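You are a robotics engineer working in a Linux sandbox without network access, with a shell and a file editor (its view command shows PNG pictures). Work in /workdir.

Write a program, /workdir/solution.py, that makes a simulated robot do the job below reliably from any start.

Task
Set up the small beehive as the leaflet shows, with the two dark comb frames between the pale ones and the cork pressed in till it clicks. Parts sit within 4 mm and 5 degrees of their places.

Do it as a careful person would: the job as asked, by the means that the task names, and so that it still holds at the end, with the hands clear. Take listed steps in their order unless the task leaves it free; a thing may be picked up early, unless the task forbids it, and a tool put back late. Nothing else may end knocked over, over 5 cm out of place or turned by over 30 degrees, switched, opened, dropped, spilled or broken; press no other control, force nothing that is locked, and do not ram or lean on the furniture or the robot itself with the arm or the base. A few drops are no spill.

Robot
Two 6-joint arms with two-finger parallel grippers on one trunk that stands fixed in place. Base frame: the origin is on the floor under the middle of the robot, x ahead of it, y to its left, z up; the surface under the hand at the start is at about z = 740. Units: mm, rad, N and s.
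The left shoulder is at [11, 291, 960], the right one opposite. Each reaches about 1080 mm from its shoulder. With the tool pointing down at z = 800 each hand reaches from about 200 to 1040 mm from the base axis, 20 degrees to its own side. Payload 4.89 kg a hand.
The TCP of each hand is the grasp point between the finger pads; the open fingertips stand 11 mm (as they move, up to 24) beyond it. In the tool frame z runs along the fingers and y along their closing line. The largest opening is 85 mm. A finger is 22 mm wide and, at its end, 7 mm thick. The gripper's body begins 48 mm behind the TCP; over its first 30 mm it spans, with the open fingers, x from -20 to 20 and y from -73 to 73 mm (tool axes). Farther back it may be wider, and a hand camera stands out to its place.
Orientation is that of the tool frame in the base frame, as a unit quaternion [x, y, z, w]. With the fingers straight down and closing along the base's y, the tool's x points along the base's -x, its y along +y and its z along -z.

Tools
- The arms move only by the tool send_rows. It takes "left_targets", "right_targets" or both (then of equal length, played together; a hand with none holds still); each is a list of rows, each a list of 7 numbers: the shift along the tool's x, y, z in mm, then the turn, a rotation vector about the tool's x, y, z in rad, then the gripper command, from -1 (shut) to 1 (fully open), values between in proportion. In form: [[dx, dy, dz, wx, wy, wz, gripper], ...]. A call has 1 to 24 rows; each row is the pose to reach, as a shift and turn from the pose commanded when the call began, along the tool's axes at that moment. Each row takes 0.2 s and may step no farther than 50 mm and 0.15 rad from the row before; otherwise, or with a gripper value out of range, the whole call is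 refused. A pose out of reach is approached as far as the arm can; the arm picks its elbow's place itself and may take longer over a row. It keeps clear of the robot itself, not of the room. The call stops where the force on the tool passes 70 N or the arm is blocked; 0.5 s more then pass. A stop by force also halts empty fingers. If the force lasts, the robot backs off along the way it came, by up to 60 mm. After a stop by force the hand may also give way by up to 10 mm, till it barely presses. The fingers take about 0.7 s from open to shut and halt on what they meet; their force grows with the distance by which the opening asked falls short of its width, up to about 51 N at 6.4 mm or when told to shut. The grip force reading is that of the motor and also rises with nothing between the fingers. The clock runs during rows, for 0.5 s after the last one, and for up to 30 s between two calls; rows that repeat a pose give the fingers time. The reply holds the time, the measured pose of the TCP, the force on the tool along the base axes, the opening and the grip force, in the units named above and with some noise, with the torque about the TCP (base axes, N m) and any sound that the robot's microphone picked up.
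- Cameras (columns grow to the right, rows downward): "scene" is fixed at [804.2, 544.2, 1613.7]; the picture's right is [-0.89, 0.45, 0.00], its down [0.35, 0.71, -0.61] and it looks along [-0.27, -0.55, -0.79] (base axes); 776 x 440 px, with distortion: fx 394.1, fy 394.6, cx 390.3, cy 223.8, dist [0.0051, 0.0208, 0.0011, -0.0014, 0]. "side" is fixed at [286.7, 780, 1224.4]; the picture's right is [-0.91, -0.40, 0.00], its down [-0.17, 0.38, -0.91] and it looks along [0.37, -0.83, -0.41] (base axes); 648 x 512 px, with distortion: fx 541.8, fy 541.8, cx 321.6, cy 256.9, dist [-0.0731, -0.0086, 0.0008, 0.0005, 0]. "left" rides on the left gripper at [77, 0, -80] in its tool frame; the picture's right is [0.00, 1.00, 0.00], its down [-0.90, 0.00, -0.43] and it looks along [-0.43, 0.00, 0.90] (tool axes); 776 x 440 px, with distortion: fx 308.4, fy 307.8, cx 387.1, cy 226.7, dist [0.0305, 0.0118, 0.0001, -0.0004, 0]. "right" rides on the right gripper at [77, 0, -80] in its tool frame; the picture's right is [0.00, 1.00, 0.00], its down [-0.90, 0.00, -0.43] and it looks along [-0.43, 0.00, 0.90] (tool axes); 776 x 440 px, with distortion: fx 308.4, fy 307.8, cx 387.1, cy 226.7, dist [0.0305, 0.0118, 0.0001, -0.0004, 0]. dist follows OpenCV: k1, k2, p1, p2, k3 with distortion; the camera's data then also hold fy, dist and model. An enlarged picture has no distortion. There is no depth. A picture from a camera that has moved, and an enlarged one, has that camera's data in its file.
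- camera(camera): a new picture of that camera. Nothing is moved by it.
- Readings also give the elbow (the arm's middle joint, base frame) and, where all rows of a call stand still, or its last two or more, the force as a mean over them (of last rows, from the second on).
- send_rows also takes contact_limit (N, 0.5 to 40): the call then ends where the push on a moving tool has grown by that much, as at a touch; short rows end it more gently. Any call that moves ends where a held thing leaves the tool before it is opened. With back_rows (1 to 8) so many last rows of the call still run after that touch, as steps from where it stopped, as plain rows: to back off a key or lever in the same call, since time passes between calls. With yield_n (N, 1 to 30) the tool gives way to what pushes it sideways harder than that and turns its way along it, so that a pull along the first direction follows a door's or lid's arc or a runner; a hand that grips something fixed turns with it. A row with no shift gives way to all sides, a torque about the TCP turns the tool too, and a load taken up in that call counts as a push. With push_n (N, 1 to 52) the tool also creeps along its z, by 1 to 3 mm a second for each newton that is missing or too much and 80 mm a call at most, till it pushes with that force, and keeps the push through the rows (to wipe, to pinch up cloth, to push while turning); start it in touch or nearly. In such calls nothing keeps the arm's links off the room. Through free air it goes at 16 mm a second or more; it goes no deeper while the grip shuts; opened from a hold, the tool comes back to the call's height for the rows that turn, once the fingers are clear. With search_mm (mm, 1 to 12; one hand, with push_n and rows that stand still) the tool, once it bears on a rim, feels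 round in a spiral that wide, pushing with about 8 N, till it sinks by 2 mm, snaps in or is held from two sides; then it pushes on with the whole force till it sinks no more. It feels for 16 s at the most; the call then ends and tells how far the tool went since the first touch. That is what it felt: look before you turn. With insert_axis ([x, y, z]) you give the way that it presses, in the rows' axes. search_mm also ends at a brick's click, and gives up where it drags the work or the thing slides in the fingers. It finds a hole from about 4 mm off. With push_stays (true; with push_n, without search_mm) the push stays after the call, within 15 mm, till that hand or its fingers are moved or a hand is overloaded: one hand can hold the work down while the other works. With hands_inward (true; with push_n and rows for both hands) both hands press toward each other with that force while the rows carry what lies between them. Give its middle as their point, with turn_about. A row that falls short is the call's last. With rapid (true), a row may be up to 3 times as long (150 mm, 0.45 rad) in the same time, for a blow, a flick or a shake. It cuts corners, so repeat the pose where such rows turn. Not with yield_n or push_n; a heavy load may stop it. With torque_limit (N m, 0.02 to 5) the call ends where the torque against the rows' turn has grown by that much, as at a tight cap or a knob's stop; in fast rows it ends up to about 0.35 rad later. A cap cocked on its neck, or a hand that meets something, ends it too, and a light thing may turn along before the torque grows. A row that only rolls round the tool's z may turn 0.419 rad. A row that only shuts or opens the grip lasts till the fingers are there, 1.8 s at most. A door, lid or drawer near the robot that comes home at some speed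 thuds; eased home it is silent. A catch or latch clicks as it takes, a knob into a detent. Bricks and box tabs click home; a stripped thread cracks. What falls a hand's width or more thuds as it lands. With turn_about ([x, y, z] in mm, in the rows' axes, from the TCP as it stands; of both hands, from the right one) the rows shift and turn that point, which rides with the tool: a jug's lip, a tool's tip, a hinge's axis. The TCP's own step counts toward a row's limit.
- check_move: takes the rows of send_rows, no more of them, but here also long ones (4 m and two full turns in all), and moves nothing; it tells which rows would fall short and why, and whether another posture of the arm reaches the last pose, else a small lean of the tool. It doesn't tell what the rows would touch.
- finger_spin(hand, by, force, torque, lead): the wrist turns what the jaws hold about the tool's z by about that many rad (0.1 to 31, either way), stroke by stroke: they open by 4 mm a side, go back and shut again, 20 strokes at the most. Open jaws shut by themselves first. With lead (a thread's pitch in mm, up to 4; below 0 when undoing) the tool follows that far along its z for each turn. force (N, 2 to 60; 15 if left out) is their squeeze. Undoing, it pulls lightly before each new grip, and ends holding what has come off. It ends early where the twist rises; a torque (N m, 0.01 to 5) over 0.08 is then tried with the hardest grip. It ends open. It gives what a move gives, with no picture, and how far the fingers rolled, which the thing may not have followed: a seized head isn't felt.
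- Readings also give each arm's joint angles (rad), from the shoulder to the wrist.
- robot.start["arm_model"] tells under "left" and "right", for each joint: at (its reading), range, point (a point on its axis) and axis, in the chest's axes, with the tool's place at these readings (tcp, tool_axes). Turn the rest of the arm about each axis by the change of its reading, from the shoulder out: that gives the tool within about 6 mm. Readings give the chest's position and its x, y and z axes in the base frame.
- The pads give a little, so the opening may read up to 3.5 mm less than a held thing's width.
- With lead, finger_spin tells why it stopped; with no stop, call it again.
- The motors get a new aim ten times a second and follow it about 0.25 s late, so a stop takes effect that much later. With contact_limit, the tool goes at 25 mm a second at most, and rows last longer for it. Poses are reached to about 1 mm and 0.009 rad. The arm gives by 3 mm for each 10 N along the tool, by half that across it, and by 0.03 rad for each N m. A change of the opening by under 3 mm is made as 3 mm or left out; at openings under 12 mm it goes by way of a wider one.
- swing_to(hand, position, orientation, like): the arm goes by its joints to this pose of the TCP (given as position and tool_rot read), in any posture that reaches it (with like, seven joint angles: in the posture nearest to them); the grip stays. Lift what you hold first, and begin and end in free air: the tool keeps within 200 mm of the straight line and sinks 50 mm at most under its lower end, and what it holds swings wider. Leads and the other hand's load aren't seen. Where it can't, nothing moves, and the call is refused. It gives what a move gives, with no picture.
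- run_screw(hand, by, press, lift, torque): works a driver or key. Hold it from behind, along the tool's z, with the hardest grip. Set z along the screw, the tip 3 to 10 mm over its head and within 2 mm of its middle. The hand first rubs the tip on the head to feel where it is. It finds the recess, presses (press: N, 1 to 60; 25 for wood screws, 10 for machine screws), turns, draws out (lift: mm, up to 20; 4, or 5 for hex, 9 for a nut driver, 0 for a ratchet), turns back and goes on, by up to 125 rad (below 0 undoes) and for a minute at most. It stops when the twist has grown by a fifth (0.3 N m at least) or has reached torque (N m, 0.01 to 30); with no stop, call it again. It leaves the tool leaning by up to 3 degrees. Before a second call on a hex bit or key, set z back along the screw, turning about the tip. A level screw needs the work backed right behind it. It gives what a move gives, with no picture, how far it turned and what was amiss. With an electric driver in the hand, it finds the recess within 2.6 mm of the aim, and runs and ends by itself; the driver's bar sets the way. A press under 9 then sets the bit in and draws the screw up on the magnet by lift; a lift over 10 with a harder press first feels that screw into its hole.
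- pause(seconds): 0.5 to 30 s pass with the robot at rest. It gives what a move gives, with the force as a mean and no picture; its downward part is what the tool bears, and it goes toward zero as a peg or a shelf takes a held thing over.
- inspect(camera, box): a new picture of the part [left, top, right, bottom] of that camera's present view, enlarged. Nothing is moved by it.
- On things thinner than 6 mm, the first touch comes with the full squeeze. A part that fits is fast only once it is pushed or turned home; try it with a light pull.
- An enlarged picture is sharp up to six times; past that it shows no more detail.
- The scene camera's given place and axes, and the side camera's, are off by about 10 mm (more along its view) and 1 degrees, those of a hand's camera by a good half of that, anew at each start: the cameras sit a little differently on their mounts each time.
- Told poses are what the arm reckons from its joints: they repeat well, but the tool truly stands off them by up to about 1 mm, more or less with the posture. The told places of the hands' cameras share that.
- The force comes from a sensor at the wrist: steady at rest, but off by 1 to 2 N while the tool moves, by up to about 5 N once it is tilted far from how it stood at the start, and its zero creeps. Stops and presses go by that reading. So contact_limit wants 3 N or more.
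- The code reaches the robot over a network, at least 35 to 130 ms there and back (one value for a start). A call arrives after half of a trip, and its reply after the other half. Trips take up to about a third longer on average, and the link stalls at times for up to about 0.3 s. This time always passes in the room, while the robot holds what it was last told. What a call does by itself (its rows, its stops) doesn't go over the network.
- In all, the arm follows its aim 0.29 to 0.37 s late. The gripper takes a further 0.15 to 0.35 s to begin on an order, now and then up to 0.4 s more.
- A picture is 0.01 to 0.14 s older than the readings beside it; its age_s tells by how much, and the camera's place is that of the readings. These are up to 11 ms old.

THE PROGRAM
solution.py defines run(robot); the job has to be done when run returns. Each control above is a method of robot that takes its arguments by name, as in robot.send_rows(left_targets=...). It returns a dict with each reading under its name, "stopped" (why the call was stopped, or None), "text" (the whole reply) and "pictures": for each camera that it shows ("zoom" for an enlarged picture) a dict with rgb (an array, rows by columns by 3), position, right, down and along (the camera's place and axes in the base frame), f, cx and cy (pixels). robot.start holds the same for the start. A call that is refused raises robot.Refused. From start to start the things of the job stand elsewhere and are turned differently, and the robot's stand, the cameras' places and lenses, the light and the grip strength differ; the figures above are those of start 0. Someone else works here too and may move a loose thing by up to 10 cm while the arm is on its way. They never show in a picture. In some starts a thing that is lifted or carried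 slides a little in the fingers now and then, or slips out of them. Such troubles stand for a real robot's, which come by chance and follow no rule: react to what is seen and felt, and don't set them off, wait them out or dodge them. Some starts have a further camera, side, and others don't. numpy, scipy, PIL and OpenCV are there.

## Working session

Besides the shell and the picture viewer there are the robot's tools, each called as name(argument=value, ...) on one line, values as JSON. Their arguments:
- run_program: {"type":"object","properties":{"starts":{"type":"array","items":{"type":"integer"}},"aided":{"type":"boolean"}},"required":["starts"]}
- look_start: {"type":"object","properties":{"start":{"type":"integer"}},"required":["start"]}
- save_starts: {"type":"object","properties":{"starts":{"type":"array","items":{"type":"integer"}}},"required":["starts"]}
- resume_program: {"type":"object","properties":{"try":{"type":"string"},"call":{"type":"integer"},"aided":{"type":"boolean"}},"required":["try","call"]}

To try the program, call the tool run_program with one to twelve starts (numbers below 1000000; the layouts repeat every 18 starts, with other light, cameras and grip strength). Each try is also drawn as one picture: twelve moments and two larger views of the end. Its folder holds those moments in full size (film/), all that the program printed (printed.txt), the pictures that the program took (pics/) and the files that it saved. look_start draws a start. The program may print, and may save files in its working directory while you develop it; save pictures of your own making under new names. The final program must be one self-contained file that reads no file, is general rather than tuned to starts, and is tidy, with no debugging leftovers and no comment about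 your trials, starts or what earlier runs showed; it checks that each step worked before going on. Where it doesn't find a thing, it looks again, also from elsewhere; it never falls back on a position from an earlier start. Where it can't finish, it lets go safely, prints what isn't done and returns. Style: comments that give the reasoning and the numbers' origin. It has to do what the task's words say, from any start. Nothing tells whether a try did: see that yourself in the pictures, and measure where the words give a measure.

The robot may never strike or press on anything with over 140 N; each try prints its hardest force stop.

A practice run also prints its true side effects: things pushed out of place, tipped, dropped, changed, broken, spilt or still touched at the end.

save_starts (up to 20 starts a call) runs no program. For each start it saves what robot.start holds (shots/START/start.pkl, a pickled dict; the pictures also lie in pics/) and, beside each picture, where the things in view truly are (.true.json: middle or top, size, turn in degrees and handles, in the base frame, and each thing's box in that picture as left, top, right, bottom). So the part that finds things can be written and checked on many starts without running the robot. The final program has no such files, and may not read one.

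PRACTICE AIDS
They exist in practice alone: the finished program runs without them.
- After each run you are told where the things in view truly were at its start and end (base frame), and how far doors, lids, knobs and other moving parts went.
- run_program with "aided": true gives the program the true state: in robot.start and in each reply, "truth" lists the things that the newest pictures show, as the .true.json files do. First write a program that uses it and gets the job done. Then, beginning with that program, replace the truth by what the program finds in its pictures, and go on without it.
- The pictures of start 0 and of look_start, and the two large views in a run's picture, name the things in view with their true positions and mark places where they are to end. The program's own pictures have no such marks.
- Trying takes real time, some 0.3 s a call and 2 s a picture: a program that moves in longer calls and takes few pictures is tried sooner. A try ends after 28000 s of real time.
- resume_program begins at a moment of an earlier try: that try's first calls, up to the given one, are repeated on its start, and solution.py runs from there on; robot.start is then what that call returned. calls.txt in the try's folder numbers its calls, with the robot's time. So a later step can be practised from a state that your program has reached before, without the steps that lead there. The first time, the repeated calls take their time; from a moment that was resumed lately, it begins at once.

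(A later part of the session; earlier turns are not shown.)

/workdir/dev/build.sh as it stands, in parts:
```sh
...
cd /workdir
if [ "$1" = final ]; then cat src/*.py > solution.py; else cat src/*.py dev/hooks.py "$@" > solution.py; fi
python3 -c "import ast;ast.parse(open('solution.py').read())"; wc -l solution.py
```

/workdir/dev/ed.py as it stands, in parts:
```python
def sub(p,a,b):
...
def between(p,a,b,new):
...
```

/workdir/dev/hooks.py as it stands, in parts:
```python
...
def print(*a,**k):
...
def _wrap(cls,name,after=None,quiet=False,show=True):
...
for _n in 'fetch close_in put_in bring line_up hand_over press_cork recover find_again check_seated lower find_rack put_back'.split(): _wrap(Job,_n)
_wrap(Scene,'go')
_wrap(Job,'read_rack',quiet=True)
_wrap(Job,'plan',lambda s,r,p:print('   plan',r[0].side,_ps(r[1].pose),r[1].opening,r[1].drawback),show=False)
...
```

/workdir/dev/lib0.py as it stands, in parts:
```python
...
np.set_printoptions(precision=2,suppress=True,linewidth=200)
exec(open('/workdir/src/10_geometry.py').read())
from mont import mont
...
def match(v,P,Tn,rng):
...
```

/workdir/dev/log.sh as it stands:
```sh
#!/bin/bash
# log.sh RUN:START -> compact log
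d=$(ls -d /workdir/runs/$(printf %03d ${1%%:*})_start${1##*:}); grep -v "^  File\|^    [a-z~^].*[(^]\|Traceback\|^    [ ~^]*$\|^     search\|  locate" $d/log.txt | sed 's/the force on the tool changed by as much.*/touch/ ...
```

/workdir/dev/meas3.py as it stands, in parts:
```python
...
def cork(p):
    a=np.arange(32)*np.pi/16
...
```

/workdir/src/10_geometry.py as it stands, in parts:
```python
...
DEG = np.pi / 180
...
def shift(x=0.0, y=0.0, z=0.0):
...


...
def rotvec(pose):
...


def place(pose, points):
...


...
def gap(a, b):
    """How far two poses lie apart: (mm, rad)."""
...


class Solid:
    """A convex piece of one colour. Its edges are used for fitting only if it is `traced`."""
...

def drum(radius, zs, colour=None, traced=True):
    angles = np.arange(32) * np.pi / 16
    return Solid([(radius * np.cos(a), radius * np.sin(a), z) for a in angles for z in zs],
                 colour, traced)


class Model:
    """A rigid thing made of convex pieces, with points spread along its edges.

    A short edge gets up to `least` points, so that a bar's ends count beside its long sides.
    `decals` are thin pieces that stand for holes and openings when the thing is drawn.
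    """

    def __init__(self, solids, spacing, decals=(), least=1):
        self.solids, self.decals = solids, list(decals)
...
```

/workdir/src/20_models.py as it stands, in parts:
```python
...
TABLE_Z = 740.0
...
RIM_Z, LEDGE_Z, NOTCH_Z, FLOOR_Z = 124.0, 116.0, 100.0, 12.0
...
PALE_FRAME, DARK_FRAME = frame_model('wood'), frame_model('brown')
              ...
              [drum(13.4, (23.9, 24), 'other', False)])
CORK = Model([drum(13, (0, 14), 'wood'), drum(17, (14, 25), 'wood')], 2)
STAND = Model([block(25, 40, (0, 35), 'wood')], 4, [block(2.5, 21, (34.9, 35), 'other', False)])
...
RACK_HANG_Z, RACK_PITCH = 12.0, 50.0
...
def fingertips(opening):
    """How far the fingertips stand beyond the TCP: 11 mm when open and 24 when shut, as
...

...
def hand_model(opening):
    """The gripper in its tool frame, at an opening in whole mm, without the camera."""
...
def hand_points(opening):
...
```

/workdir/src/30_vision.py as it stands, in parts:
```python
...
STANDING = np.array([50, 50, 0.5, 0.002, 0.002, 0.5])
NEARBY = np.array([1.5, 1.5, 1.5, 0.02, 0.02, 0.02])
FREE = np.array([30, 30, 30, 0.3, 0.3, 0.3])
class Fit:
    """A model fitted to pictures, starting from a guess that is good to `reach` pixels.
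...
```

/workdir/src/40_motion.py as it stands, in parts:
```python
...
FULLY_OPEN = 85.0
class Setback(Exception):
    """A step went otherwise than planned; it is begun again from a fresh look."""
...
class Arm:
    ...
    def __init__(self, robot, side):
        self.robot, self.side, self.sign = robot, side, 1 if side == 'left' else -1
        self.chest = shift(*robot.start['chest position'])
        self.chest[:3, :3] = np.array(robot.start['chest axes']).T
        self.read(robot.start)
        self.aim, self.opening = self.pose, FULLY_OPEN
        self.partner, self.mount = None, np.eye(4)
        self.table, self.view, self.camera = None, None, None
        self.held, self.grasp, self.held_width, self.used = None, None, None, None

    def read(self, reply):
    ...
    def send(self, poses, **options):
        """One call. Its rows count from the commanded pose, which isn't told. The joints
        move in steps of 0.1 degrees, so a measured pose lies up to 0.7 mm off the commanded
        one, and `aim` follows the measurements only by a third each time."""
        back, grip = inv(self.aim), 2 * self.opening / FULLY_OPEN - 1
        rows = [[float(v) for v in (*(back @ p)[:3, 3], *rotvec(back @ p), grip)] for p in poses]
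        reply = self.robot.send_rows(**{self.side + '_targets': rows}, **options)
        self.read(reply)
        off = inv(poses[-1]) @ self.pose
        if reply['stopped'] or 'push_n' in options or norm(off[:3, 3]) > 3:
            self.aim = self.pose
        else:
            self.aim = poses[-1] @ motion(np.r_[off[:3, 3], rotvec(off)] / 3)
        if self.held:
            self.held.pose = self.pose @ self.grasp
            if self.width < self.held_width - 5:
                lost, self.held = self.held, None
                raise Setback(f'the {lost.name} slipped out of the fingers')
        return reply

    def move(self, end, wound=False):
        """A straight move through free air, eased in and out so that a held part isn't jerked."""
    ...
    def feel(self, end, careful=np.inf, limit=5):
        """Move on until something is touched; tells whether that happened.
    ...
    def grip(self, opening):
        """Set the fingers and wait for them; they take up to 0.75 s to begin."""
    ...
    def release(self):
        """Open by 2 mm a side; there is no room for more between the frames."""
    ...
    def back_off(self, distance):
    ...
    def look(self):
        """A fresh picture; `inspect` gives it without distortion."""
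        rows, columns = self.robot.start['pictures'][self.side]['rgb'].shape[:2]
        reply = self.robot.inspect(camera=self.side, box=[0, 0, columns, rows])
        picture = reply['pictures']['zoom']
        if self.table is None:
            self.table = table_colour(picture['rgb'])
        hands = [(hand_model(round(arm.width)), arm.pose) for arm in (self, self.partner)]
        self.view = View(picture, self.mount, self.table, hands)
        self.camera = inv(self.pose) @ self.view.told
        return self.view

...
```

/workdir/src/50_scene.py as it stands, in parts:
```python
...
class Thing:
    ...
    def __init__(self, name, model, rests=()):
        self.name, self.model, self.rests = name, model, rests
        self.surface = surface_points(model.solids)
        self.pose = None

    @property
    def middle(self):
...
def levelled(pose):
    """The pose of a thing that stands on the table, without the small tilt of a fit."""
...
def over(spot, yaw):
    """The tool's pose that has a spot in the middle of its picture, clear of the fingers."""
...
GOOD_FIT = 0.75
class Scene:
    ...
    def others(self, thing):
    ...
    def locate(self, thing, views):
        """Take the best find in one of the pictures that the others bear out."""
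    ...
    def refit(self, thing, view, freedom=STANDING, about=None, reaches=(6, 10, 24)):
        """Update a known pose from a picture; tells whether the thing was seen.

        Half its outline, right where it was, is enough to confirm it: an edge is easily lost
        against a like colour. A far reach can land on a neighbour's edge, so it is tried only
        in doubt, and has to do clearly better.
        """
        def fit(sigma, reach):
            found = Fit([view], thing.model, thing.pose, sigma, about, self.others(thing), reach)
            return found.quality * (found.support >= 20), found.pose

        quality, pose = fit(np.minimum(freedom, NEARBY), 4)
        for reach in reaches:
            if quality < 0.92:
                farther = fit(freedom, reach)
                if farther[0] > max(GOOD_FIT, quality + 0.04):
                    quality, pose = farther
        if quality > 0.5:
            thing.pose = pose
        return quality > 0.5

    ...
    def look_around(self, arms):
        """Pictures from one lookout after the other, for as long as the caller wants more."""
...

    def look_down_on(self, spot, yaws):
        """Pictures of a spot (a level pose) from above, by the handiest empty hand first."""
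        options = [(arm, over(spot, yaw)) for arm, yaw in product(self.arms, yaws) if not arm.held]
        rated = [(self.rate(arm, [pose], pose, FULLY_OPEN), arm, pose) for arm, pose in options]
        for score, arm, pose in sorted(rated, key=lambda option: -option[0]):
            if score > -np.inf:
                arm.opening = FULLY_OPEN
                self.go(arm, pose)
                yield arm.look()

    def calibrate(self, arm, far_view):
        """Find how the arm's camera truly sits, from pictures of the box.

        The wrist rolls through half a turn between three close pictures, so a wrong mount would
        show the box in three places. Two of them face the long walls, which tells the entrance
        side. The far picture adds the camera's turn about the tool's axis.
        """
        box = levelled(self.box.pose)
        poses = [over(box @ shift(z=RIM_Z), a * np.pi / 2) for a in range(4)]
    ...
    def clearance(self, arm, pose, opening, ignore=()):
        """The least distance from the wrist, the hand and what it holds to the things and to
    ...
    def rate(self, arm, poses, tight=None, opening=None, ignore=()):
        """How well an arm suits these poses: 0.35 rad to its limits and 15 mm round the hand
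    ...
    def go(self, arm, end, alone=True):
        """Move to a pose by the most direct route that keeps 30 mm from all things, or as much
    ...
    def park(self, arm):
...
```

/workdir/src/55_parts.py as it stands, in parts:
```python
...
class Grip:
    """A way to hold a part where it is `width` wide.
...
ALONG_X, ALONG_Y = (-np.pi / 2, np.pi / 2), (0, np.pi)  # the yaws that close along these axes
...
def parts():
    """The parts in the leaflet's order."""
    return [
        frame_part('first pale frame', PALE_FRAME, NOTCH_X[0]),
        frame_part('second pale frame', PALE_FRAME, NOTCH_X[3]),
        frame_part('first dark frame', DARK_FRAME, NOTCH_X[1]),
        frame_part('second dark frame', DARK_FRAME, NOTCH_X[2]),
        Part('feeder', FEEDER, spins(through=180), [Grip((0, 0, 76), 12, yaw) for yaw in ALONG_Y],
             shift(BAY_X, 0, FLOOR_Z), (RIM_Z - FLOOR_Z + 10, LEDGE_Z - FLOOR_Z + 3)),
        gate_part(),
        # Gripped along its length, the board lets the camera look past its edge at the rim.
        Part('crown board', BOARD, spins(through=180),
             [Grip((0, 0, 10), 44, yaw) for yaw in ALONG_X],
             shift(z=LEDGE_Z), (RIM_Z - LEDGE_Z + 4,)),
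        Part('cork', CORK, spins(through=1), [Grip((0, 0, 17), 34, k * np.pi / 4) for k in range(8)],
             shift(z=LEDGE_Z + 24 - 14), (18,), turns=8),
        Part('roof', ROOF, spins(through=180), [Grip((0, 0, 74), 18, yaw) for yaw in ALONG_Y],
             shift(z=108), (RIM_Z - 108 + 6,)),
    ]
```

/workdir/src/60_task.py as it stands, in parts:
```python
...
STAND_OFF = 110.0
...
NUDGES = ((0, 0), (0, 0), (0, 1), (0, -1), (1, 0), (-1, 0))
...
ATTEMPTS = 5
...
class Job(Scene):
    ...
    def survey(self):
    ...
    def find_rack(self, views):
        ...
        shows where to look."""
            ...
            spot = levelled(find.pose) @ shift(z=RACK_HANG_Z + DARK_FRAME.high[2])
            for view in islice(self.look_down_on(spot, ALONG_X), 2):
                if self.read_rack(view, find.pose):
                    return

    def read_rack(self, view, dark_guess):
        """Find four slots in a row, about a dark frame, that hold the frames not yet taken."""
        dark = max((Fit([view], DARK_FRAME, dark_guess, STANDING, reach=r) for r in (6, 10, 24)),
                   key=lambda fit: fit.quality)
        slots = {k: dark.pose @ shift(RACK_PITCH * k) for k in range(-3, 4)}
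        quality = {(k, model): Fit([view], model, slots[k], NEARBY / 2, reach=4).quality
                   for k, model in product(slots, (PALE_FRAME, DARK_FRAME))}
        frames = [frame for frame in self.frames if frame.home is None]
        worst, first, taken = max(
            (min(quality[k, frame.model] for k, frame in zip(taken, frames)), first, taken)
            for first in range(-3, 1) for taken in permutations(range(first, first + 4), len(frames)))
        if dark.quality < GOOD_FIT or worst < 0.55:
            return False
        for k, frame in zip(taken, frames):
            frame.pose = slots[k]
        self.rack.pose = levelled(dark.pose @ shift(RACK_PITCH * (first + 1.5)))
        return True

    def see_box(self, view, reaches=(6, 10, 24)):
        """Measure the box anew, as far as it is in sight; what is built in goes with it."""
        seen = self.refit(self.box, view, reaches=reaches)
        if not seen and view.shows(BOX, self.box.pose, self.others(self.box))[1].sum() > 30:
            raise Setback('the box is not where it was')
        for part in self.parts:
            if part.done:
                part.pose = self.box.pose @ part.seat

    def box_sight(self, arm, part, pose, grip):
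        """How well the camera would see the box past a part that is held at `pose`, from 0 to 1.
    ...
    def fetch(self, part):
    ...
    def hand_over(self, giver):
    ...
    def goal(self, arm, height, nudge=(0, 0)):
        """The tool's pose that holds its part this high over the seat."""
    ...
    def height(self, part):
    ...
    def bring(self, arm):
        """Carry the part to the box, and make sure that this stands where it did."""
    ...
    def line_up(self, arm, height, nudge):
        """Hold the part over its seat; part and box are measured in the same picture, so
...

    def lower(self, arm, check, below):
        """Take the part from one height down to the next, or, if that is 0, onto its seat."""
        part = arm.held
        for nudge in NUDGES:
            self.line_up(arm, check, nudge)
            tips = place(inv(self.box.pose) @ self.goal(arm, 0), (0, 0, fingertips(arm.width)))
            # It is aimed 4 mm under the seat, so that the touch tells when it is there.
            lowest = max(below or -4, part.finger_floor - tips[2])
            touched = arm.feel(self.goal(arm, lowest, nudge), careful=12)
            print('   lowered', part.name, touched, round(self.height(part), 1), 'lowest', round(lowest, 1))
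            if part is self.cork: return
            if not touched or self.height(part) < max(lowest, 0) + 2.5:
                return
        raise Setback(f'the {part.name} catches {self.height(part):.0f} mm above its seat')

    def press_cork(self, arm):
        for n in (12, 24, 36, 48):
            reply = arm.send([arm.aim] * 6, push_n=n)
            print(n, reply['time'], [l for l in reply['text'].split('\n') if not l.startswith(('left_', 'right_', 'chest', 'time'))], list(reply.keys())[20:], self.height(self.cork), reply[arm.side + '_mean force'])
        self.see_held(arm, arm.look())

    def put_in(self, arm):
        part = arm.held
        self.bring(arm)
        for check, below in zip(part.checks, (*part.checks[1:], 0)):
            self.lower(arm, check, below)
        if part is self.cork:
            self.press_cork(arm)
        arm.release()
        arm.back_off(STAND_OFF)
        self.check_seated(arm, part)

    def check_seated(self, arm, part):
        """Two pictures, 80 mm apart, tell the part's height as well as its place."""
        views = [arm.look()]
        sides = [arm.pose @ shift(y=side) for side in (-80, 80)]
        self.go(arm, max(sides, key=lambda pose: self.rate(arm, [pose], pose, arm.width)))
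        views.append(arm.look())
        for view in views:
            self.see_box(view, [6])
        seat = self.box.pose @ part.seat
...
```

View /workdir/pics/a.png

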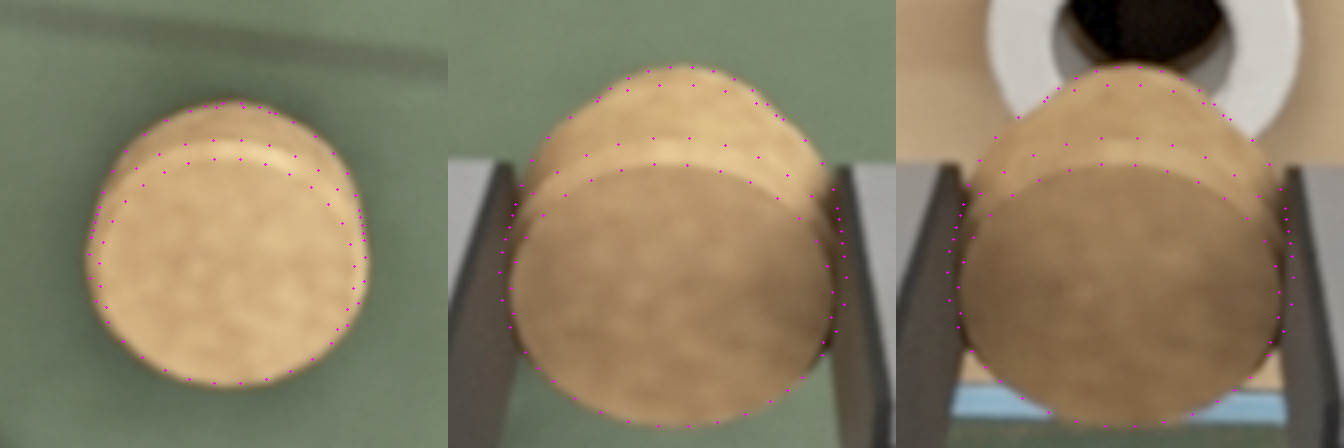

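```bash
cd /workdir && cat > /tmp/e3.py <<'E'
exec(open('dev/ed.py').read())
between('src/10_geometry.py','def drum(','class Model','''def lathed(profile, colour=None, traced=True):
    """A round piece about the z axis, through these (radius, z)."""
    angles = np.arange(32) * np.pi / 16
    return Solid([(r * np.cos(a), r * np.sin(a), z) for a in angles for r, z in profile],
                 colour, traced)


def drum(radius, zs, colour=None, traced=True):
    return lathed([(radius, z) for z in zs], colour, traced)


''')
sub('src/20_models.py',"CORK = Model([drum(13, (0, 14), 'wood'), drum(17, (14, 25), 'wood')], 2)",
"""CORK = Model([lathed([(12.5, 0), (13, 2), (13, 12.5)], 'wood'),
              lathed([(17, 12.5), (17, 24), (15.3, 26)], 'wood')], 2)""")
sub('src/55_parts.py',"shift(z=LEDGE_Z + 24 - 14), (18,), turns=8)","shift(z=LEDGE_Z + 12), (16,), turns=8)")
sub('src/55_parts.py',"Grip((0, 0, 17), 34,","Grip((0, 0, 15), 34,")
f='src/40_motion.py'
sub(f,"""        hands = [(hand_model(round(arm.width)), arm.pose) for arm in (self, self.partner)]
""","""        # What lies within 1 mm of a pad is lost in its shadow.
        hands = [(hand_model(max(0, round(a.width) - 2)), a.pose) for a in (self, self.partner)]
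""")
sub(f,"""        self.read(reply)
        off =""","""        self.read(reply)
        self.heard += str(reply.get('heard', ''))
        off =""")
sub(f,"self.table, self.view, self.camera = None, None, None","self.table, self.view, self.camera, self.heard = None, None, None, ''")
f='src/50_scene.py'
sub(f,"        self.pose = None\n","        self.pose, self.astray = None, False\n")
sub(f,"if farther[0] > max(GOOD_FIT, quality + 0.04):","if farther[0] > quality + (0.04 if farther[0] > GOOD_FIT else 0.2):")
between(f,'    def look_down_on(','    def calibrate','''    def hover(self, spot, yaws):
        """Bring one empty hand after the other over a spot (a level pose), the handiest first."""
        options = [(arm, over(spot, yaw)) for arm, yaw in product(self.arms, yaws) if not arm.held]
        rated = [(self.rate(arm, [pose], pose, FULLY_OPEN), arm, pose) for arm, pose in options]
        for score, arm, pose in sorted(rated, key=lambda option: -option[0]):
            if score > -np.inf:
                arm.opening = FULLY_OPEN
                self.go(arm, pose)
                yield arm

''')
f='src/60_task.py'
sub(f,"""            for view in islice(self.look_down_on(spot, ALONG_X), 2):
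                if self.read_rack(view, find.pose):""","""            for arm in islice(self.hover(spot, ALONG_X), 2):
                if self.read_rack(arm.look(), find.pose):""")
between(f,'    def read_rack(','    def see_box','''    def read_rack(self, view, dark_guess):
        """Find the four slots in a row, about a dark frame, that hold two frames of each kind."""
        dark = max((Fit([view], DARK_FRAME, dark_guess, STANDING, reach=r) for r in (6, 10, 24)),
                   key=lambda fit: fit.quality)
        slots = {k: dark.pose @ shift(RACK_PITCH * k) for k in range(-3, 4)}
        quality = {(k, model): Fit([view], model, slots[k], NEARBY / 2, reach=4).quality
                   for k, model in product(slots, (PALE_FRAME, DARK_FRAME))}
        worst, row = max((min(quality[k, frame.model] for k, frame in zip(row, self.frames)), row)
                         for first in range(-3, 1) for row in permutations(range(first, first + 4)))
        if dark.quality < GOOD_FIT or worst < 0.55:
            return False
        for k, frame in zip(row, self.frames):
            frame.pose = slots[k]
        self.rack.pose = levelled(dark.pose @ shift(RACK_PITCH * np.mean(row)))
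        return True

''')
sub(f,"""            raise Setback('the box is not where it was')
""","""            self.box.astray = True
            raise Setback('the box is not where it was')
""")
between(f,'    def lower(',None,'''    def lower(self, arm, check, below):
        """Take the part from one height down to the next, or, if that is 0, onto its seat."""
        part = arm.held
        for nudge in NUDGES:
            self.line_up(arm, check, nudge)
            tips = place(inv(self.box.pose) @ self.goal(arm, 0), (0, 0, fingertips(arm.width)))
            # It is aimed 4 mm under the seat, so that the touch tells when it is there.
            lowest = max(below or -4, part.finger_floor - tips[2])
            touched = arm.feel(self.goal(arm, lowest, nudge), careful=12)
            if not touched or self.height(part) < max(lowest, 0) + 2.5:
                return
        raise Setback(f'the {part.name} catches {self.height(part):.0f} mm above its seat')

    def press_cork(self, arm):
        """Press on the cork with shut fingers, harder step by step, until it clicks."""
        arm.back_off(25)
        arm.grip(0)
        arm.feel(arm.pose @ shift(z=18))
        # Such fits take up to 45 N; 52 N is the most that a call may ask.
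        for force in (15, 28, 40, 52, 52):
            self.cork.done = 'snap' in arm.heard or 'click' in arm.heard
            if self.cork.done:
                break
            arm.send([arm.aim] * 6, push_n=force)
        # The arm gives under the push, and has to unbend before it moves on.
        arm.send([arm.aim] * 8, push_n=1)

    def put_in(self, arm):
        part = arm.held
        self.bring(arm)
        arm.heard = ''
        for check, below in zip(part.checks, (*part.checks[1:], 0)):
            self.lower(arm, check, below)
        arm.release()
        if part is self.cork:
            self.press_cork(arm)
        arm.back_off(STAND_OFF)
        self.check_seated(arm, part)
        if not part.done:
            raise Setback(f'the {part.name} is not home')

    def check_seated(self, arm, part):
        """Two pictures, 80 mm apart, tell the part's height as well as its place."""
        views = [arm.look()]
        sides = [arm.pose @ shift(y=side) for side in (-80, 80)]
        self.go(arm, max(sides, key=lambda pose: self.rate(arm, [pose], pose, arm.width)))
        views.append(arm.look())
        for view in views:
            self.see_box(view, [6])
        seat, top = self.box.pose @ part.seat, shift(z=part.model.high[2])
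        fit = Fit(views, part.model, seat, NEARBY * [2, 2, 2, 1, 1, 1], None, self.others(part), 4)
        off, askew = gap(seat @ top, fit.pose @ top)
        print('   SEATED', part.name, round(fit.quality, 2), (inv(seat @ top) @ fit.pose @ top)[:3, 3], rotvec(inv(seat) @ fit.pose) / DEG)
        # The task allows 4 mm and 5 degrees. The cork looks home before it is: its click counts.
        part.done |= part is not self.cork and fit.quality > 0.5 and off < 3.5 and askew < 4 * DEG
        if part.done:
            part.pose = seat

    # Setbacks

    def get_clear(self, arm):
        """Draw an empty hand back, and lift the hand and what it holds over all things."""
        if not arm.held:
            arm.grip(arm.width + 4)
            if self.clearance(arm, arm.pose, arm.width) < 30:
                arm.back_off(STAND_OFF)
        points = place(arm.pose, hand_points(round(arm.width)))
        if arm.held:
            points = np.vstack([points, place(arm.held.pose, arm.held.surface)])
        lift = TABLE_Z + RIM_Z + 30 - points[:, 2].min()
        if lift > 0:
            arm.move(shift(z=lift) @ arm.pose)

    def find_again(self, thing, guesses=()):
        """Look for a thing that was moved or has fallen: near its last place, then all over."""
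        spot, last = shift(*thing.middle[:2], TABLE_Z + RIM_Z), thing.pose
        thing.pose = None
        near = (arm.look() for arm in islice(self.hover(spot, ALONG_X + ALONG_Y), 3))
        try:
            for view in chain(near, self.look_around(self.arms)):
                fits = [Fit([view], thing.model, guess, FREE, None, self.others(thing))
                        for guess in guesses]
                fit = max(fits, key=lambda fit: fit.quality * fit.cover, default=None)
                if self.locate(thing, [view]):
                    return
                if fit and fit.quality > GOOD_FIT and fit.cover > 0.45:
                    thing.pose = fit.pose
                    return
            raise Setback(f'the {thing.name} is not to be found')
        finally:
            thing.pose = last if thing.pose is None else thing.pose

    def recover(self, part):
        """Get the hands clear, and find out how things stand now."""
        for arm in sorted(self.arms, key=lambda arm: arm.held is not None):
            self.get_clear(arm)
        if self.box.astray:
            for built_in in self.parts:
                built_in.pose = None if built_in.done else built_in.pose
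            self.find_again(self.box)
            self.box.astray = False
            self.follow_box()
        if self.holder() or part.done:
            return
        if part.seat is not None and gap(part.pose, self.box.pose @ part.seat)[0] < 150:
            spot = levelled(self.box.pose @ part.seat) @ shift(z=RIM_Z - 50)
            for arm in islice(self.hover(spot, ALONG_X), 1):
                self.check_seated(arm, part)
        if not part.done:
            self.find_again(part, [pose for pose in (part.pose, part.home) if pose is not None])

    def holder(self):
        return next((arm for arm in self.arms if arm.held), None)

    def build_in(self, part):
        arm = self.holder() or self.fetch(part)
        if arm.used not in part.grips:
            arm = self.hand_over(arm)
        self.put_in(arm)

    def assemble(self):
        for part in self.parts:
            for attempt in range(ATTEMPTS):
                try:
                    if attempt:
                        self.recover(part)
                    if not part.done:
                        self.build_in(part)
                    break
                except Setback as trouble:
                    print(f'Setback: {trouble}.')
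            else:
                raise Setback(f'the {part.name} could not be built in')
        for arm in self.arms:
            self.park(arm)


def run(robot):
    job = Job(robot)
    job.survey()
    job.assemble()
''')
sub(f,"""            raise Setback('the box is not where it was')
        for part in self.parts:
""","""            raise Setback('the box is not where it was')
        self.follow_box()

    def follow_box(self):
        for part in self.parts:
""")
sub(f,'''"""Measure the box anew, as far as it is in sight; what is built in goes with it."""''','''"""Measure the box anew, as far as it is in sight."""''')
sub('dev/hooks.py',"_wrap(Scene,'go')","_wrap(Scene,'go')\n_wrap(Job,'lower',lambda s,r,arm,*a:print('   lowered',arm.held.name,round(s.height(arm.held),1)),show=False)")
E
python3 /tmp/e3.py && dev/build.sh
```

```text
1654 solution.py
```

run_program(starts=[13,14,0,12], aided=true)

```text
start 13: the program ran to its end; ended at 348 s after 175 calls; force stops 0; side effects: none; picture: runs/014_start13/film.png
truly, at the start (base frame, mm): hive box middle [554.0, -93.0, 802.0], turned 84.0 degrees; foundation frame middle [710.0, -265.0, 798.0], turned -90.0 degrees; comb frame middle [710.0, -315.0, 798.0], turned -90.0 degrees; comb frame middle [710.0, -415.0, 798.0], turned -90.0 degrees; foundation frame middle [710.0, -365.0, 798.0], turned -90.0 degrees; syrup feeder middle [763.0, 49.0, 790.0], turned -6.0 degrees; entrance gate middle [568.0, 76.0, 744.0], turned -90.0 degrees; crown board middle [533.0, -355.0, 752.0], turned -100.0 degrees; hive roof middle [558.0, 262.0, 786.0], turned -93.0 degrees; cork middle [777.0, 326.0, 753.0], turned -120.0 degrees
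truly, at the end (base frame, mm): hive box middle [554.0, -95.0, 802.0], turned 83.0 degrees; foundation frame middle [532.0, -173.0, 806.0], turned -97.0 degrees; comb frame middle [536.0, -137.0, 806.0], turned -97.0 degrees; comb frame middle [540.0, -101.0, 806.0], turned -96.0 degrees; foundation frame middle [545.0, -64.0, 806.0], turned -97.0 degrees; syrup feeder middle [549.0, -20.0, 802.0], turned -96.0 degrees; entrance gate middle [568.0, 76.0, 744.0], turned -90.0 degrees; crown board middle [533.0, -355.0, 752.0], turned -100.0 degrees; hive roof middle [558.0, 262.0, 786.0], turned -93.0 degrees; cork middle [777.0, 326.0, 753.0], turned -120.0 degrees
CRASH Setback('the gate could not be built in')
END calls 175 pics 59 sim 347.8 real 590 cpu 69

start 14: the program ran to its end; ended at 752 s after 325 calls; force stops 0; side effects: none; picture: runs/014_start14/film.png
truly, at the start (base frame, mm): hive box middle [566.0, 28.0, 802.0], turned -91.0 degrees; foundation frame middle [710.0, -215.0, 798.0], turned -90.0 degrees; comb frame middle [710.0, -265.0, 798.0], turned -90.0 degrees; comb frame middle [710.0, -365.0, 798.0], turned -90.0 degrees; foundation frame middle [710.0, -315.0, 798.0], turned -90.0 degrees; syrup feeder middle [775.0, 133.0, 790.0], turned -176.0 degrees; entrance gate middle [716.0, 193.0, 744.0], turned -175.0 degrees; crown board middle [511.0, -270.0, 752.0], turned -90.0 degrees; hive roof middle [560.0, 290.0, 786.0], turned -90.0 degrees; cork middle [786.0, 432.0, 753.0], turned 55.0 degrees; leaflet middle [968.0, 283.0, 873.0], turned -80.0 degrees
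truly, at the end (base frame, mm): hive box middle [567.0, 30.0, 802.0], turned -91.0 degrees; foundation frame middle [582.0, 109.0, 806.0], turned -91.0 degrees; comb frame middle [581.0, 73.0, 806.0], turned -91.0 degrees; comb frame middle [590.0, -18.0, 875.0], turned -100.0 degrees; foundation frame middle [578.0, 1.0, 806.0], turned -91.0 degrees; syrup feeder middle [775.0, 133.0, 790.0], turned -176.0 degrees; entrance gate middle [716.0, 193.0, 744.0], turned -175.0 degrees; crown board middle [511.0, -270.0, 752.0], turned -90.0 degrees; hive roof middle [560.0, 290.0, 786.0], turned -90.0 degrees; cork middle [786.0, 432.0, 753.0], turned 55.0 degrees
CRASH Setback('the second dark frame could not be built in')
END calls 325 pics 106 sim 752.4 real 1020 cpu 97

start 0: the program ran to its end; ended at 528 s after 281 calls; force stops 0; side effects: none; picture: runs/014_start0/film.png
truly, at the start (base frame, mm): hive box middle [564.0, -111.0, 802.0], turned -110.0 degrees; foundation frame middle [660.0, -315.0, 798.0], turned -90.0 degrees; comb frame middle [660.0, -365.0, 798.0], turned -90.0 degrees; comb frame middle [660.0, -465.0, 798.0], turned -90.0 degrees; foundation frame middle [660.0, -415.0, 798.0], turned -90.0 degrees; syrup feeder middle [739.0, 50.0, 790.0], turned -7.0 degrees; entrance gate middle [638.0, 137.0, 744.0], turned 178.0 degrees; crown board middle [484.0, -403.0, 752.0], turned -87.0 degrees; hive roof middle [495.0, 225.0, 786.0], turned -90.0 degrees; cork middle [634.0, 384.0, 753.0], turned -159.0 degrees; leaflet middle [910.0, 181.0, 873.0], turned -82.0 degrees
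truly, at the end (base frame, mm): hive box middle [564.0, -110.0, 802.0], turned -110.0 degrees; foundation frame middle [605.0, -40.0, 806.0], turned -110.0 degrees; comb frame middle [591.0, -74.0, 806.0], turned -111.0 degrees; comb frame middle [579.0, -108.0, 806.0], turned -110.0 degrees; foundation frame middle [566.0, -142.0, 806.0], turned -110.0 degrees; syrup feeder middle [551.0, -184.0, 802.0], turned 70.0 degrees; entrance gate middle [506.0, -43.0, 796.0], turned -110.0 degrees; crown board middle [577.0, -115.0, 868.0], turned -110.0 degrees; hive roof middle [576.0, -114.0, 894.0], turned -110.0 degrees; cork middle [577.0, -115.0, 881.0], turned 162.0 degrees
END calls 281 pics 90 sim 527.8 real 889 cpu 78

start 12: the program ran to its end; ended at 496 s after 264 calls; force stops 0; side effects: none; picture: runs/014_start12/film.png
truly, at the start (base frame, mm): hive box middle [494.0, -53.0, 802.0], turned -105.0 degrees; foundation frame middle [660.0, -265.0, 798.0], turned -90.0 degrees; comb frame middle [660.0, -315.0, 798.0], turned -90.0 degrees; comb frame middle [660.0, -415.0, 798.0], turned -90.0 degrees; foundation frame middle [660.0, -365.0, 798.0], turned -90.0 degrees; syrup feeder middle [705.0, 68.0, 790.0], turned -56.0 degrees; entrance gate middle [651.0, 203.0, 744.0], turned 3.0 degrees; crown board middle [482.0, -367.0, 752.0], turned -100.0 degrees; hive roof middle [492.0, 251.0, 786.0], turned 95.0 degrees; cork middle [711.0, 350.0, 753.0], turned 9.0 degrees; leaflet middle [918.0, 233.0, 873.0], turned -80.0 degrees
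truly, at the end (base frame, mm): hive box middle [494.0, -53.0, 802.0], turned -105.0 degrees; foundation frame middle [527.0, 21.0, 806.0], turned -105.0 degrees; comb frame middle [518.0, -14.0, 806.0], turned -105.0 degrees; comb frame middle [509.0, -49.0, 806.0], turned -105.0 degrees; foundation frame middle [499.0, -84.0, 806.0], turned -105.0 degrees; syrup feeder middle [488.0, -127.0, 802.0], turned 76.0 degrees; entrance gate middle [430.0, 8.0, 796.0], turned -105.0 degrees; crown board middle [507.0, -56.0, 868.0], turned -105.0 degrees; hive roof middle [506.0, -56.0, 894.0], turned 76.0 degrees; cork middle [507.0, -56.0, 881.0], turned -91.0 degrees
END calls 264 pics 86 sim 495.6 real 834 cpu 75
```

```bash
cd /workdir && for s in 0 12 13 14; do echo == $s; dev/log.sh 14:$s 170 | grep "Setback\|SEATED\|lowered\|heard\|left the tool" | cut -c1-150 | tail -42; done
```

```text
== 0
Setback: the first pale frame slipped out of the fingers.
   lowered first pale frame 27.3
   lowered first pale frame 13.2
   SEATED first pale frame 0.75 [ 0.01 -0.17  0.12] [ 0.16 -0.56  0.35]
   lowered second pale frame 27.4
   lowered second pale frame -0.3
   SEATED second pale frame 0.81 [-0.02  0.51 -0.42] [ 0.19 -0.47 -0.12]
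   lowered first dark frame 26.4
   lowered first dark frame 0.4
   SEATED first dark frame 0.82 [ 0.12  0.98 -0.26] [ 0.07 -0.43 -0.31]
   lowered second dark frame 27.2
   lowered second dark frame -0.4
   SEATED second dark frame 0.7 [ 0.23  0.07 -0.82] [-0.04  0.21  0.22]
   lowered feeder 107.1
   lowered feeder -0.0
   SEATED feeder 0.92 [-0.24  0.2  -0.79] [-0.72  0.79  0.45]
   lowered gate 0.0
   SEATED gate 0.96 [ 0.25 -0.67 -0.26] [0.35 0.56 0.41]
   lowered crown board -0.0
   SEATED crown board 1.0 [-0.21 -0.2  -0.51] [-0.03 -0.13  0.1 ]
   lowered cork 2.1
     #252 left {'push_n': 40} rows 6 asked [ 0. -0.  0.] at [576.7, -114.6, 917.3] F [-6.4, 5.3, 41.0] T [0.17, 0.14, 0.01] w 0.0   ['heard: snap']
   SEATED cork 0.92 [0.97 0.52 0.6 ] [-0.74 -1.05 -0.24]
   lowered roof 1.3
   SEATED roof 0.88 [-0.17  0.14  1.27] [0.02 0.12 0.  ]
== 12
   lowered first pale frame 27.6
   lowered first pale frame 12.8
   SEATED first pale frame 0.84 [ 0.22 -0.02 -0.39] [ 0.21 -0.46  0.05]
   lowered second pale frame 27.1
   lowered second pale frame 0.5
   SEATED second pale frame 0.93 [ 0.17  0.76 -0.5 ] [ 0.2  -0.75  0.39]
   lowered first dark frame 27.0
   lowered first dark frame 0.3
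   SEATED first dark frame 0.77 [ 0.04  0.77 -0.3 ] [-0.08 -0.55 -0.29]
   lowered second dark frame 27.0
   lowered second dark frame 0.0
   SEATED second dark frame 0.76 [-0.    0.71  0.37] [ 0.02 -0.34 -0.01]
   lowered feeder 107.1
   lowered feeder -0.6
   SEATED feeder 0.9 [-1.    0.03 -0.44] [-0.47  0.83  0.58]
   lowered gate 2.0
   SEATED gate 0.88 [-0.01 -0.56 -1.14] [ 2.25  0.03 -0.29]
Setback: no clear way for the left arm.
   lowered crown board 0.3
   SEATED crown board 1.0 [-0.03 -0.53 -0.32] [-0.19  0.01  0.04]
   lowered cork 1.9
     #236 left {'push_n': 40} rows 6 asked [0. 0. 0.] at [505.7, -56.0, 917.1] F [-6.8, 5.8, 39.3] T [0.24, 0.26, 0.01] w 0.0   ['heard: snap']
   SEATED cork 0.94 [-0.01  0.7   0.8 ] [ 0.7  -0.92 -0.23]
   lowered roof 0.3
   SEATED roof 0.95 [ 0.23 -0.24  0.04] [-0.16  0.25 -0.1 ]
== 13
   lowered first pale frame 27.7
   lowered first pale frame 11.4
   SEATED first pale frame 0.71 [-0.07 -0.17 -0.2 ] [-0.01 -0.59 -0.01]
Setback: the second pale frame slipped out of the fingers.
   SEATED second pale frame 0.93 [ 0.46 -1.77 -0.8 ] [ 0.49 -0.6   0.08]
   lowered first dark frame 26.8
   lowered first dark frame 0.5
   SEATED first dark frame 0.74 [0.39 0.69 0.01] [ 0.01  0.27 -0.  ]
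   lowered second dark frame 27.1
   lowered second dark frame 0.1
   SEATED second dark frame 0.74 [ 0.03  0.56 -0.03] [ 0.02 -0.59  0.32]
   lowered feeder 106.9
   lowered feeder -0.4
   SEATED feeder 0.95 [-0.36 -0.28 -0.83] [0.25 0.95 0.29]
Setback: no arm can take the gate as it lies.
Setback: no arm can take the gate as it lies.
Setback: no arm can take the gate as it lies.
Setback: no arm can take the gate as it lies.
Setback: no arm can take the gate as it lies.
<run_path>.Setback: the gate could not be built in
== 14
   lowered first pale frame 27.4
   lowered first pale frame 12.5
   SEATED first pale frame 0.78 [-0.34 -0.4   0.5 ] [ 0.14 -0.01 -0.06]
   lowered second pale frame 26.8
   lowered second pale frame -0.2
   SEATED second pale frame 0.78 [-0.15  0.05 -0.2 ] [ 0.08 -0.16  0.02]
Setback: the first dark frame slipped out of the fingers.
   lowered first dark frame 27.1
   lowered first dark frame 0.1
   SEATED first dark frame 0.77 [-0.3   0.56  0.33] [-0.24  0.04 -0.18]
Setback: the second dark frame slipped out of the fingers.
   SEATED second dark frame 0.0 [ 0. -0.  0.] [0. 0. 0.]
Setback: no clear way for the left arm.
   SEATED second dark frame 0.0 [ 1.95 -0.02 -0.72] [0.02 0.19 0.06]
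Setback: no clear way for the left arm.
   SEATED second dark frame 0.0 [-0.  0.  0.] [-0. -0.  0.]
Setback: no clear way for the left arm.
   SEATED second dark frame 0.0 [ 0. -0. -0.] [ 0. -0.  0.]
Setback: no clear way for the left arm.
<run_path>.Setback: the second dark frame could not be built in
```

View /workdir/runs/014_start14/film.png

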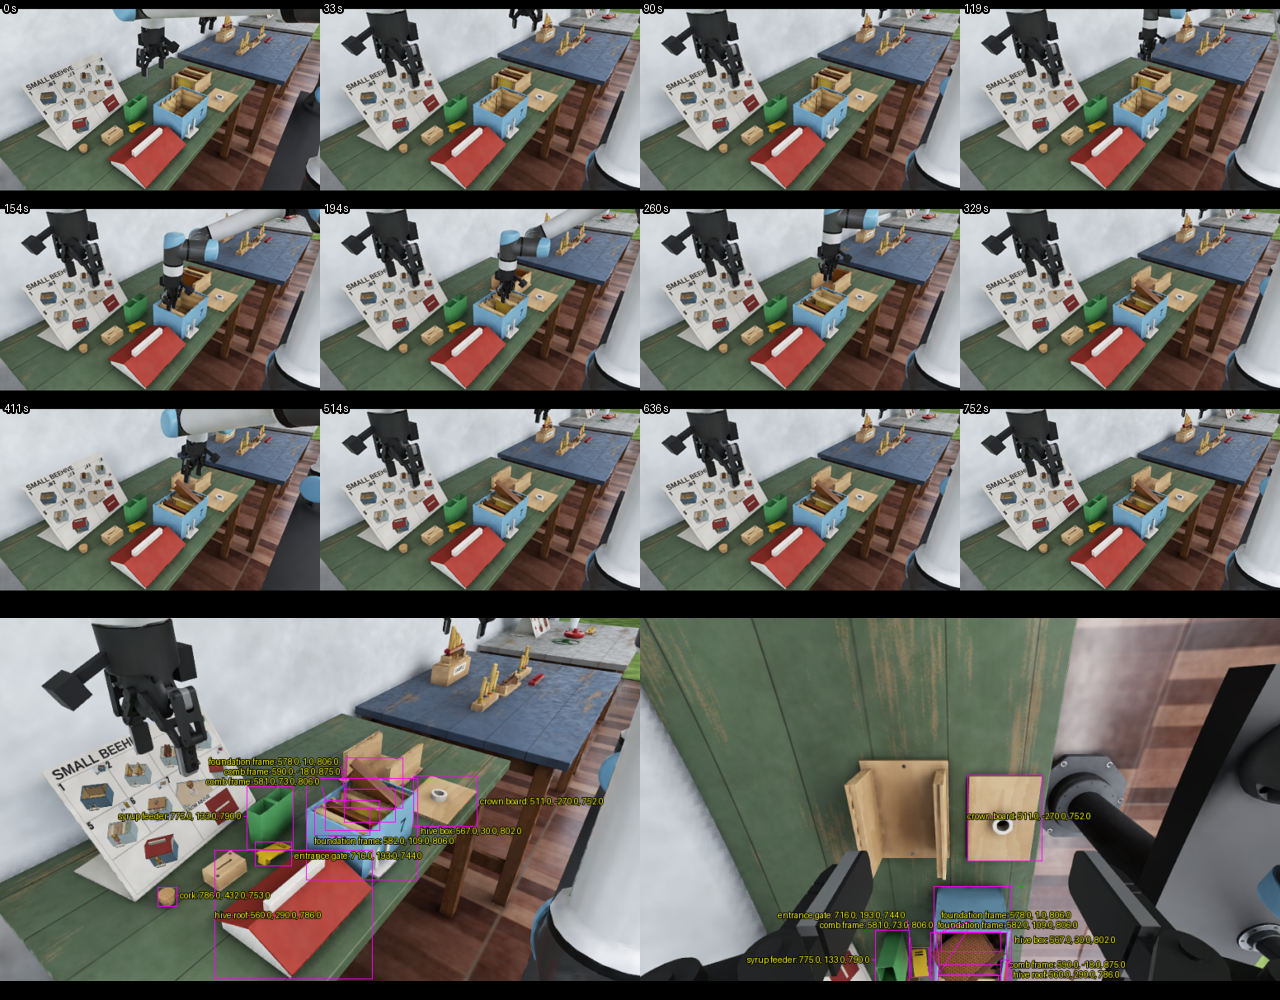

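```bash
cd /workdir && for s in 0 13 14; do echo == $s; dev/log.sh 14:$s 200 | grep -v "^     v[0-9]* [A-Z_]* q" | grep -B7 -A7 "Setback.*slipped" | cut -c1-200; done
```

```text
== 0
[28 t93] fetch first pale frame
   plan right (-0.0,0.0,108.2 h90.0 t0.0,-180.0) 40.0 0.0
[28 t93] close_in right first pale frame 
[28 t93] go right (657.8,-315.1,971.9 h180.0 t180.0,-0.0)
[28 t93] go left (600.0,470.0,1150.0 h90.0 t0.0,-180.0)
     #35 right {'cl': 6} rows 8 asked [-0.19  0.06 28.06] at [658.8, -314.6, 861.0] F [0.1, 0.0, 0.9] T [-0.02, 0.04, 0.0] w 40.4   
     #37 right {} rows 6 asked [  -0.27    0.29 -124.67] at [658.4, -314.5, 985.2] F [0.1, -0.1, 0.1] T [0.03, 0.01, -0.02] w 0.0 STOP stopped in row 6 (right hand): the held thing left the tool
Setback: the first pale frame slipped out of the fingers.
[37 t111] recover first pale frame
[40 t116] find_again first pale frame 
[40 t116] go right (609.0,-315.1,1054.0 h180.0 t-180.0,0.0)
[42 t118] go right (659.0,-365.1,1054.0 h-90.0 t-0.0,-180.0)
[44 t123] fetch first pale frame
   plan right (-0.0,0.0,108.2 h90.0 t0.0,-180.0) 40.0 0.0
[44 t123] close_in right first pale frame 
== 13
[70 t171] go right (545.3,-63.3,1008.2 h173.7 t-178.9,19.8)
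     grasp [ -0.39  -0.14 113.01] axis tilt [-0.01  0.02] width 22.1  vs seat [  0.08  -0.47 134.83] [ 0.96 -0.06 -0.02]
[74 t178] go right (543.3,-63.3,1014.7 h173.7 t-178.8,19.9)
[75 t179] lower right 112.0 27.0
[75 t179] line_up right 112.0 [0 0]
     grasp [  0.06  -0.63 112.88] axis tilt [-0.17  0.15] width 22.1  vs seat [  0.25   0.31 111.76] [ 0.18 -0.15 -0.07]
     #78 right {'cl': 5} rows 24 asked [ 0.25 -0.13 78.  ] at [543.5, -63.1, 926.2] F [-0.7, 0.7, 0.3] T [-0.1, -0.11, 0.0] w 0.0 STOP stopped in row 18 (right hand): the held thing left the tool
Setback: the second pale frame slipped out of the fingers.
[78 t185] recover second pale frame
[81 t191] go right (494.3,-57.9,1004.0 h173.7 t-178.9,19.7)
[82 t193] check_seated right second pale frame
[83 t193] go right (485.4,-137.1,1004.0 h173.5 t-178.6,20.5)
   SEATED second pale frame 0.93 [ 0.46 -1.77 -0.8 ] [ 0.49 -0.6   0.08]
[85 t195] fetch first dark frame
   plan right (-0.0,0.0,106.2 h90.0 t0.0,-180.0) 40.0 0.0
== 14
   SEATED second pale frame 0.78 [-0.15  0.05 -0.2 ] [ 0.08 -0.16  0.02]
[83 t198] fetch first dark frame
   plan right (-0.0,0.0,106.2 h90.0 t0.0,-180.0) 40.0 0.0
[83 t198] close_in right first dark frame 
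[83 t198] go right (708.2,-264.9,970.2 h-179.7 t-180.0,-0.8)
     #89 right {'cl': 6} rows 7 asked [ 0.09 -0.05 27.76] at [710.9, -264.7, 858.2] F [-0.5, 0.0, 0.9] T [0.0, -0.07, 0.02] w 39.5   
     #91 right {} rows 6 asked [  -0.48    0.12 -124.99] at [711.0, -264.6, 978.7] F [-0.3, -0.1, -0.1] T [0.01, -0.04, 0.01] w 0.0 STOP stopped in row 5 (right hand): the held thing left the tool
Setback: the first dark frame slipped out of the fingers.
[91 t211] recover first dark frame
[94 t217] find_again first dark frame 
[94 t217] go right (660.9,-264.9,1054.0 h180.0 t-180.0,0.0)
[96 t218] fetch first dark frame
   plan right (-0.0,0.0,106.2 h90.0 t0.0,-180.0) 40.0 0.0
[96 t218] close_in right first dark frame 
[96 t218] go right (713.8,-273.8,968.6 h179.8 t180.0,-0.6)
--
[121 t260] go right (708.6,-364.9,970.2 h-179.7 t-180.0,-0.8)
     #127 right {'cl': 6} rows 8 asked [ 0.28 -0.04 28.09] at [711.4, -365.3, 858.1] F [0.7, 0.1, 1.1] T [-0.02, 0.1, 0.02] w 39.5   
     grasp [ -0.23  -0.45 113.03] axis tilt [0.79 0.13] width 22.0
[130 t275] put_in right
[130 t275] bring right
[130 t275] go right (581.2,37.2,1015.3 h178.9 t-179.8,3.5)
     #131 right {} rows 13 asked [128.32 402.99 -32.39] at [583.1, 31.4, 1015.2] F [0.6, -1.0, 1.0] T [0.15, 0.08, 0.02] w 0.0 STOP stopped in row 12 (right hand): the held thing left the tool
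Setback: the second dark frame slipped out of the fingers.
[131 t279] recover second dark frame
[134 t284] go left (530.3,38.3,1004.0 h178.9 t180.0,-3.5)
[134 t284] go right (600.0,-470.0,1150.0 h-90.0 t-0.0,-180.0)
[137 t294] check_seated left second dark frame
[138 t294] go left (532.2,118.3,1003.6 h179.1 t180.0,-2.9)
   SEATED second dark frame 0.0 [ 0. -0.  0.] [0. 0. 0.]
[142 t300] find_again second dark frame 
```

```bash
cd /workdir && cat > dev/slides.py <<'E'
import sys,re,glob
for r in sys.argv[1:]:
  for d in sorted(glob.glob(f'/workdir/runs/{int(r):03d}_start*')):
    print('\n==',d.split('/')[-1],end='')
    for l in open(d+'/log.txt'):
        m=re.match(r'\[\d+ t(\d+)\] fetch (.*)',l)
        if m: print('\n  ',m[1],m[2],end=': '); z0=None
        m=re.match(r'   plan \w+ \((.*?),(.*?),(\S+) ',l)
        if m: z0=float(m[3])
        if 'hand_over' in l: print('HAND',end=' '); z0=None
        m=re.match(r'     grasp \[(.*?)\] axis tilt \[(.*?)\]',l)
        if m:
            g=[float(x) for x in m[1].split()]; t=[float(x) for x in m[2].split()]
            if z0 is None or abs(g[2]-z0)>20: z0=g[2]
            print(f'{g[2]-z0:.1f}',end=' ' if abs(t[0])<2 else f'({t[0]:.0f}°) ')
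        if l.startswith('Setback'): print('<'+l[9:].strip()+'>',end=' ')
print()
E
python3 dev/slides.py 9 14
```

```text
== 009_start1
   58 first pale frame: 0.9 0.9 1.0 0.5 
   122 second pale frame: -2.4(-3°) 0.8 0.8 0.7 
   161 first dark frame: 1.9 1.8 1.6 1.1 
   199 second dark frame: 0.6 0.3 
== 009_start13
   111 first pale frame: 0.5 0.5 0.8 5.1 5.0 
   158 second pale frame: -0.4 -0.3 0.2 -0.2 
   196 first dark frame: 0.9 0.6 0.3 -0.4 
   235 second dark frame: 1.0 0.8 0.3 -0.2 
   274 feeder: 0.1 
== 009_start14
   112 first pale frame: 0.6 0.8 0.8 1.0 
   158 second pale frame: 0.3 -0.1 0.1 0.0 
   198 first dark frame: 0.6 3.4 3.7 3.0 
   239 second dark frame: 0.5 0.5 -0.1 -0.1 
   280 feeder: 
== 009_start8
   124 first pale frame: 0.7 1.3 0.9 0.8 
   167 second pale frame: -3.5(-3°) 1.2 1.0 0.8 
   205 first dark frame: 0.6 -0.0 -1.6 -2.3 -0.5 -0.8 
   248 second dark frame: 0.8 0.5 0.0 -0.4 
   286 feeder: -0.3 
== 014_start0
   93 first pale frame: <the first pale frame slipped out of the fingers.> 
   123 first pale frame: -0.0 0.1 -0.1 0.1 
   164 second pale frame: 0.3 0.0 0.3 0.3 
   205 first dark frame: 0.4 0.5 0.4 -0.5 
   245 second dark frame: 0.4 6.3 5.6 5.3 
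   288 feeder: -0.1 -0.1 -0.3 -0.2 
   329 gate: 0.0(57°) HAND 0.0(57°) 0.0(-12°) 0.0(-12°) -0.2(-12°) 
   401 crown board: -0.1 -0.3 -0.1 
   432 cork: 0.8 0.4 0.3 
   484 roof: -0.0 0.0 -0.3 
== 014_start12
   61 first pale frame: 0.5 0.5 0.7 0.4 
   128 second pale frame: 1.1 1.3 1.5 1.0 
   170 first dark frame: 1.6 1.2 1.2 0.1 
   212 second dark frame: 1.3 1.2 1.2 0.5 
   254 feeder: 0.5 0.8 0.8 0.8 
   298 gate: -18.3(49°) HAND 0.0(50°) 0.0(-11°) -0.1(-11°) -0.4(-11°) 
   368 crown board: 0.3 <no clear way for the left arm.> 0.6 0.4 0.4(3°) 0.3(3°) 
   406 cork: 1.6 1.2 0.9 1.1 
   457 roof: 0.5 0.3 0.5 
== 014_start13
   110 first pale frame: 1.2 1.9 1.9 1.5 
   158 second pale frame: 0.2 6.8 6.7 <the second pale frame slipped out of the fingers.> 
   195 first dark frame: 0.3 0.2 -0.2 -0.8 
   236 second dark frame: 0.8 0.6 0.2 -0.2 
   278 feeder: 0.2 0.4 0.3 0.1 
   325 gate: <no arm can take the gate as it lies.> 
   333 gate: <no arm can take the gate as it lies.> 
   338 gate: <no arm can take the gate as it lies.> 
   343 gate: <no arm can take the gate as it lies.> 
   348 gate: <no arm can take the gate as it lies.> 
== 014_start14
   110 first pale frame: 0.5 0.1 0.6 0.3 
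   158 second pale frame: 0.5 0.6 0.9 0.5 
   198 first dark frame: <the first dark frame slipped out of the fingers.> 
   218 first dark frame: -0.0 -0.4 -0.5 -1.0 
   260 second dark frame: 6.8 <the second dark frame slipped out of the fingers.> <no clear way for the left arm.> <no clear way for the left arm.> <no clear way for the left arm.> <no clear way for the left arm.> 
```

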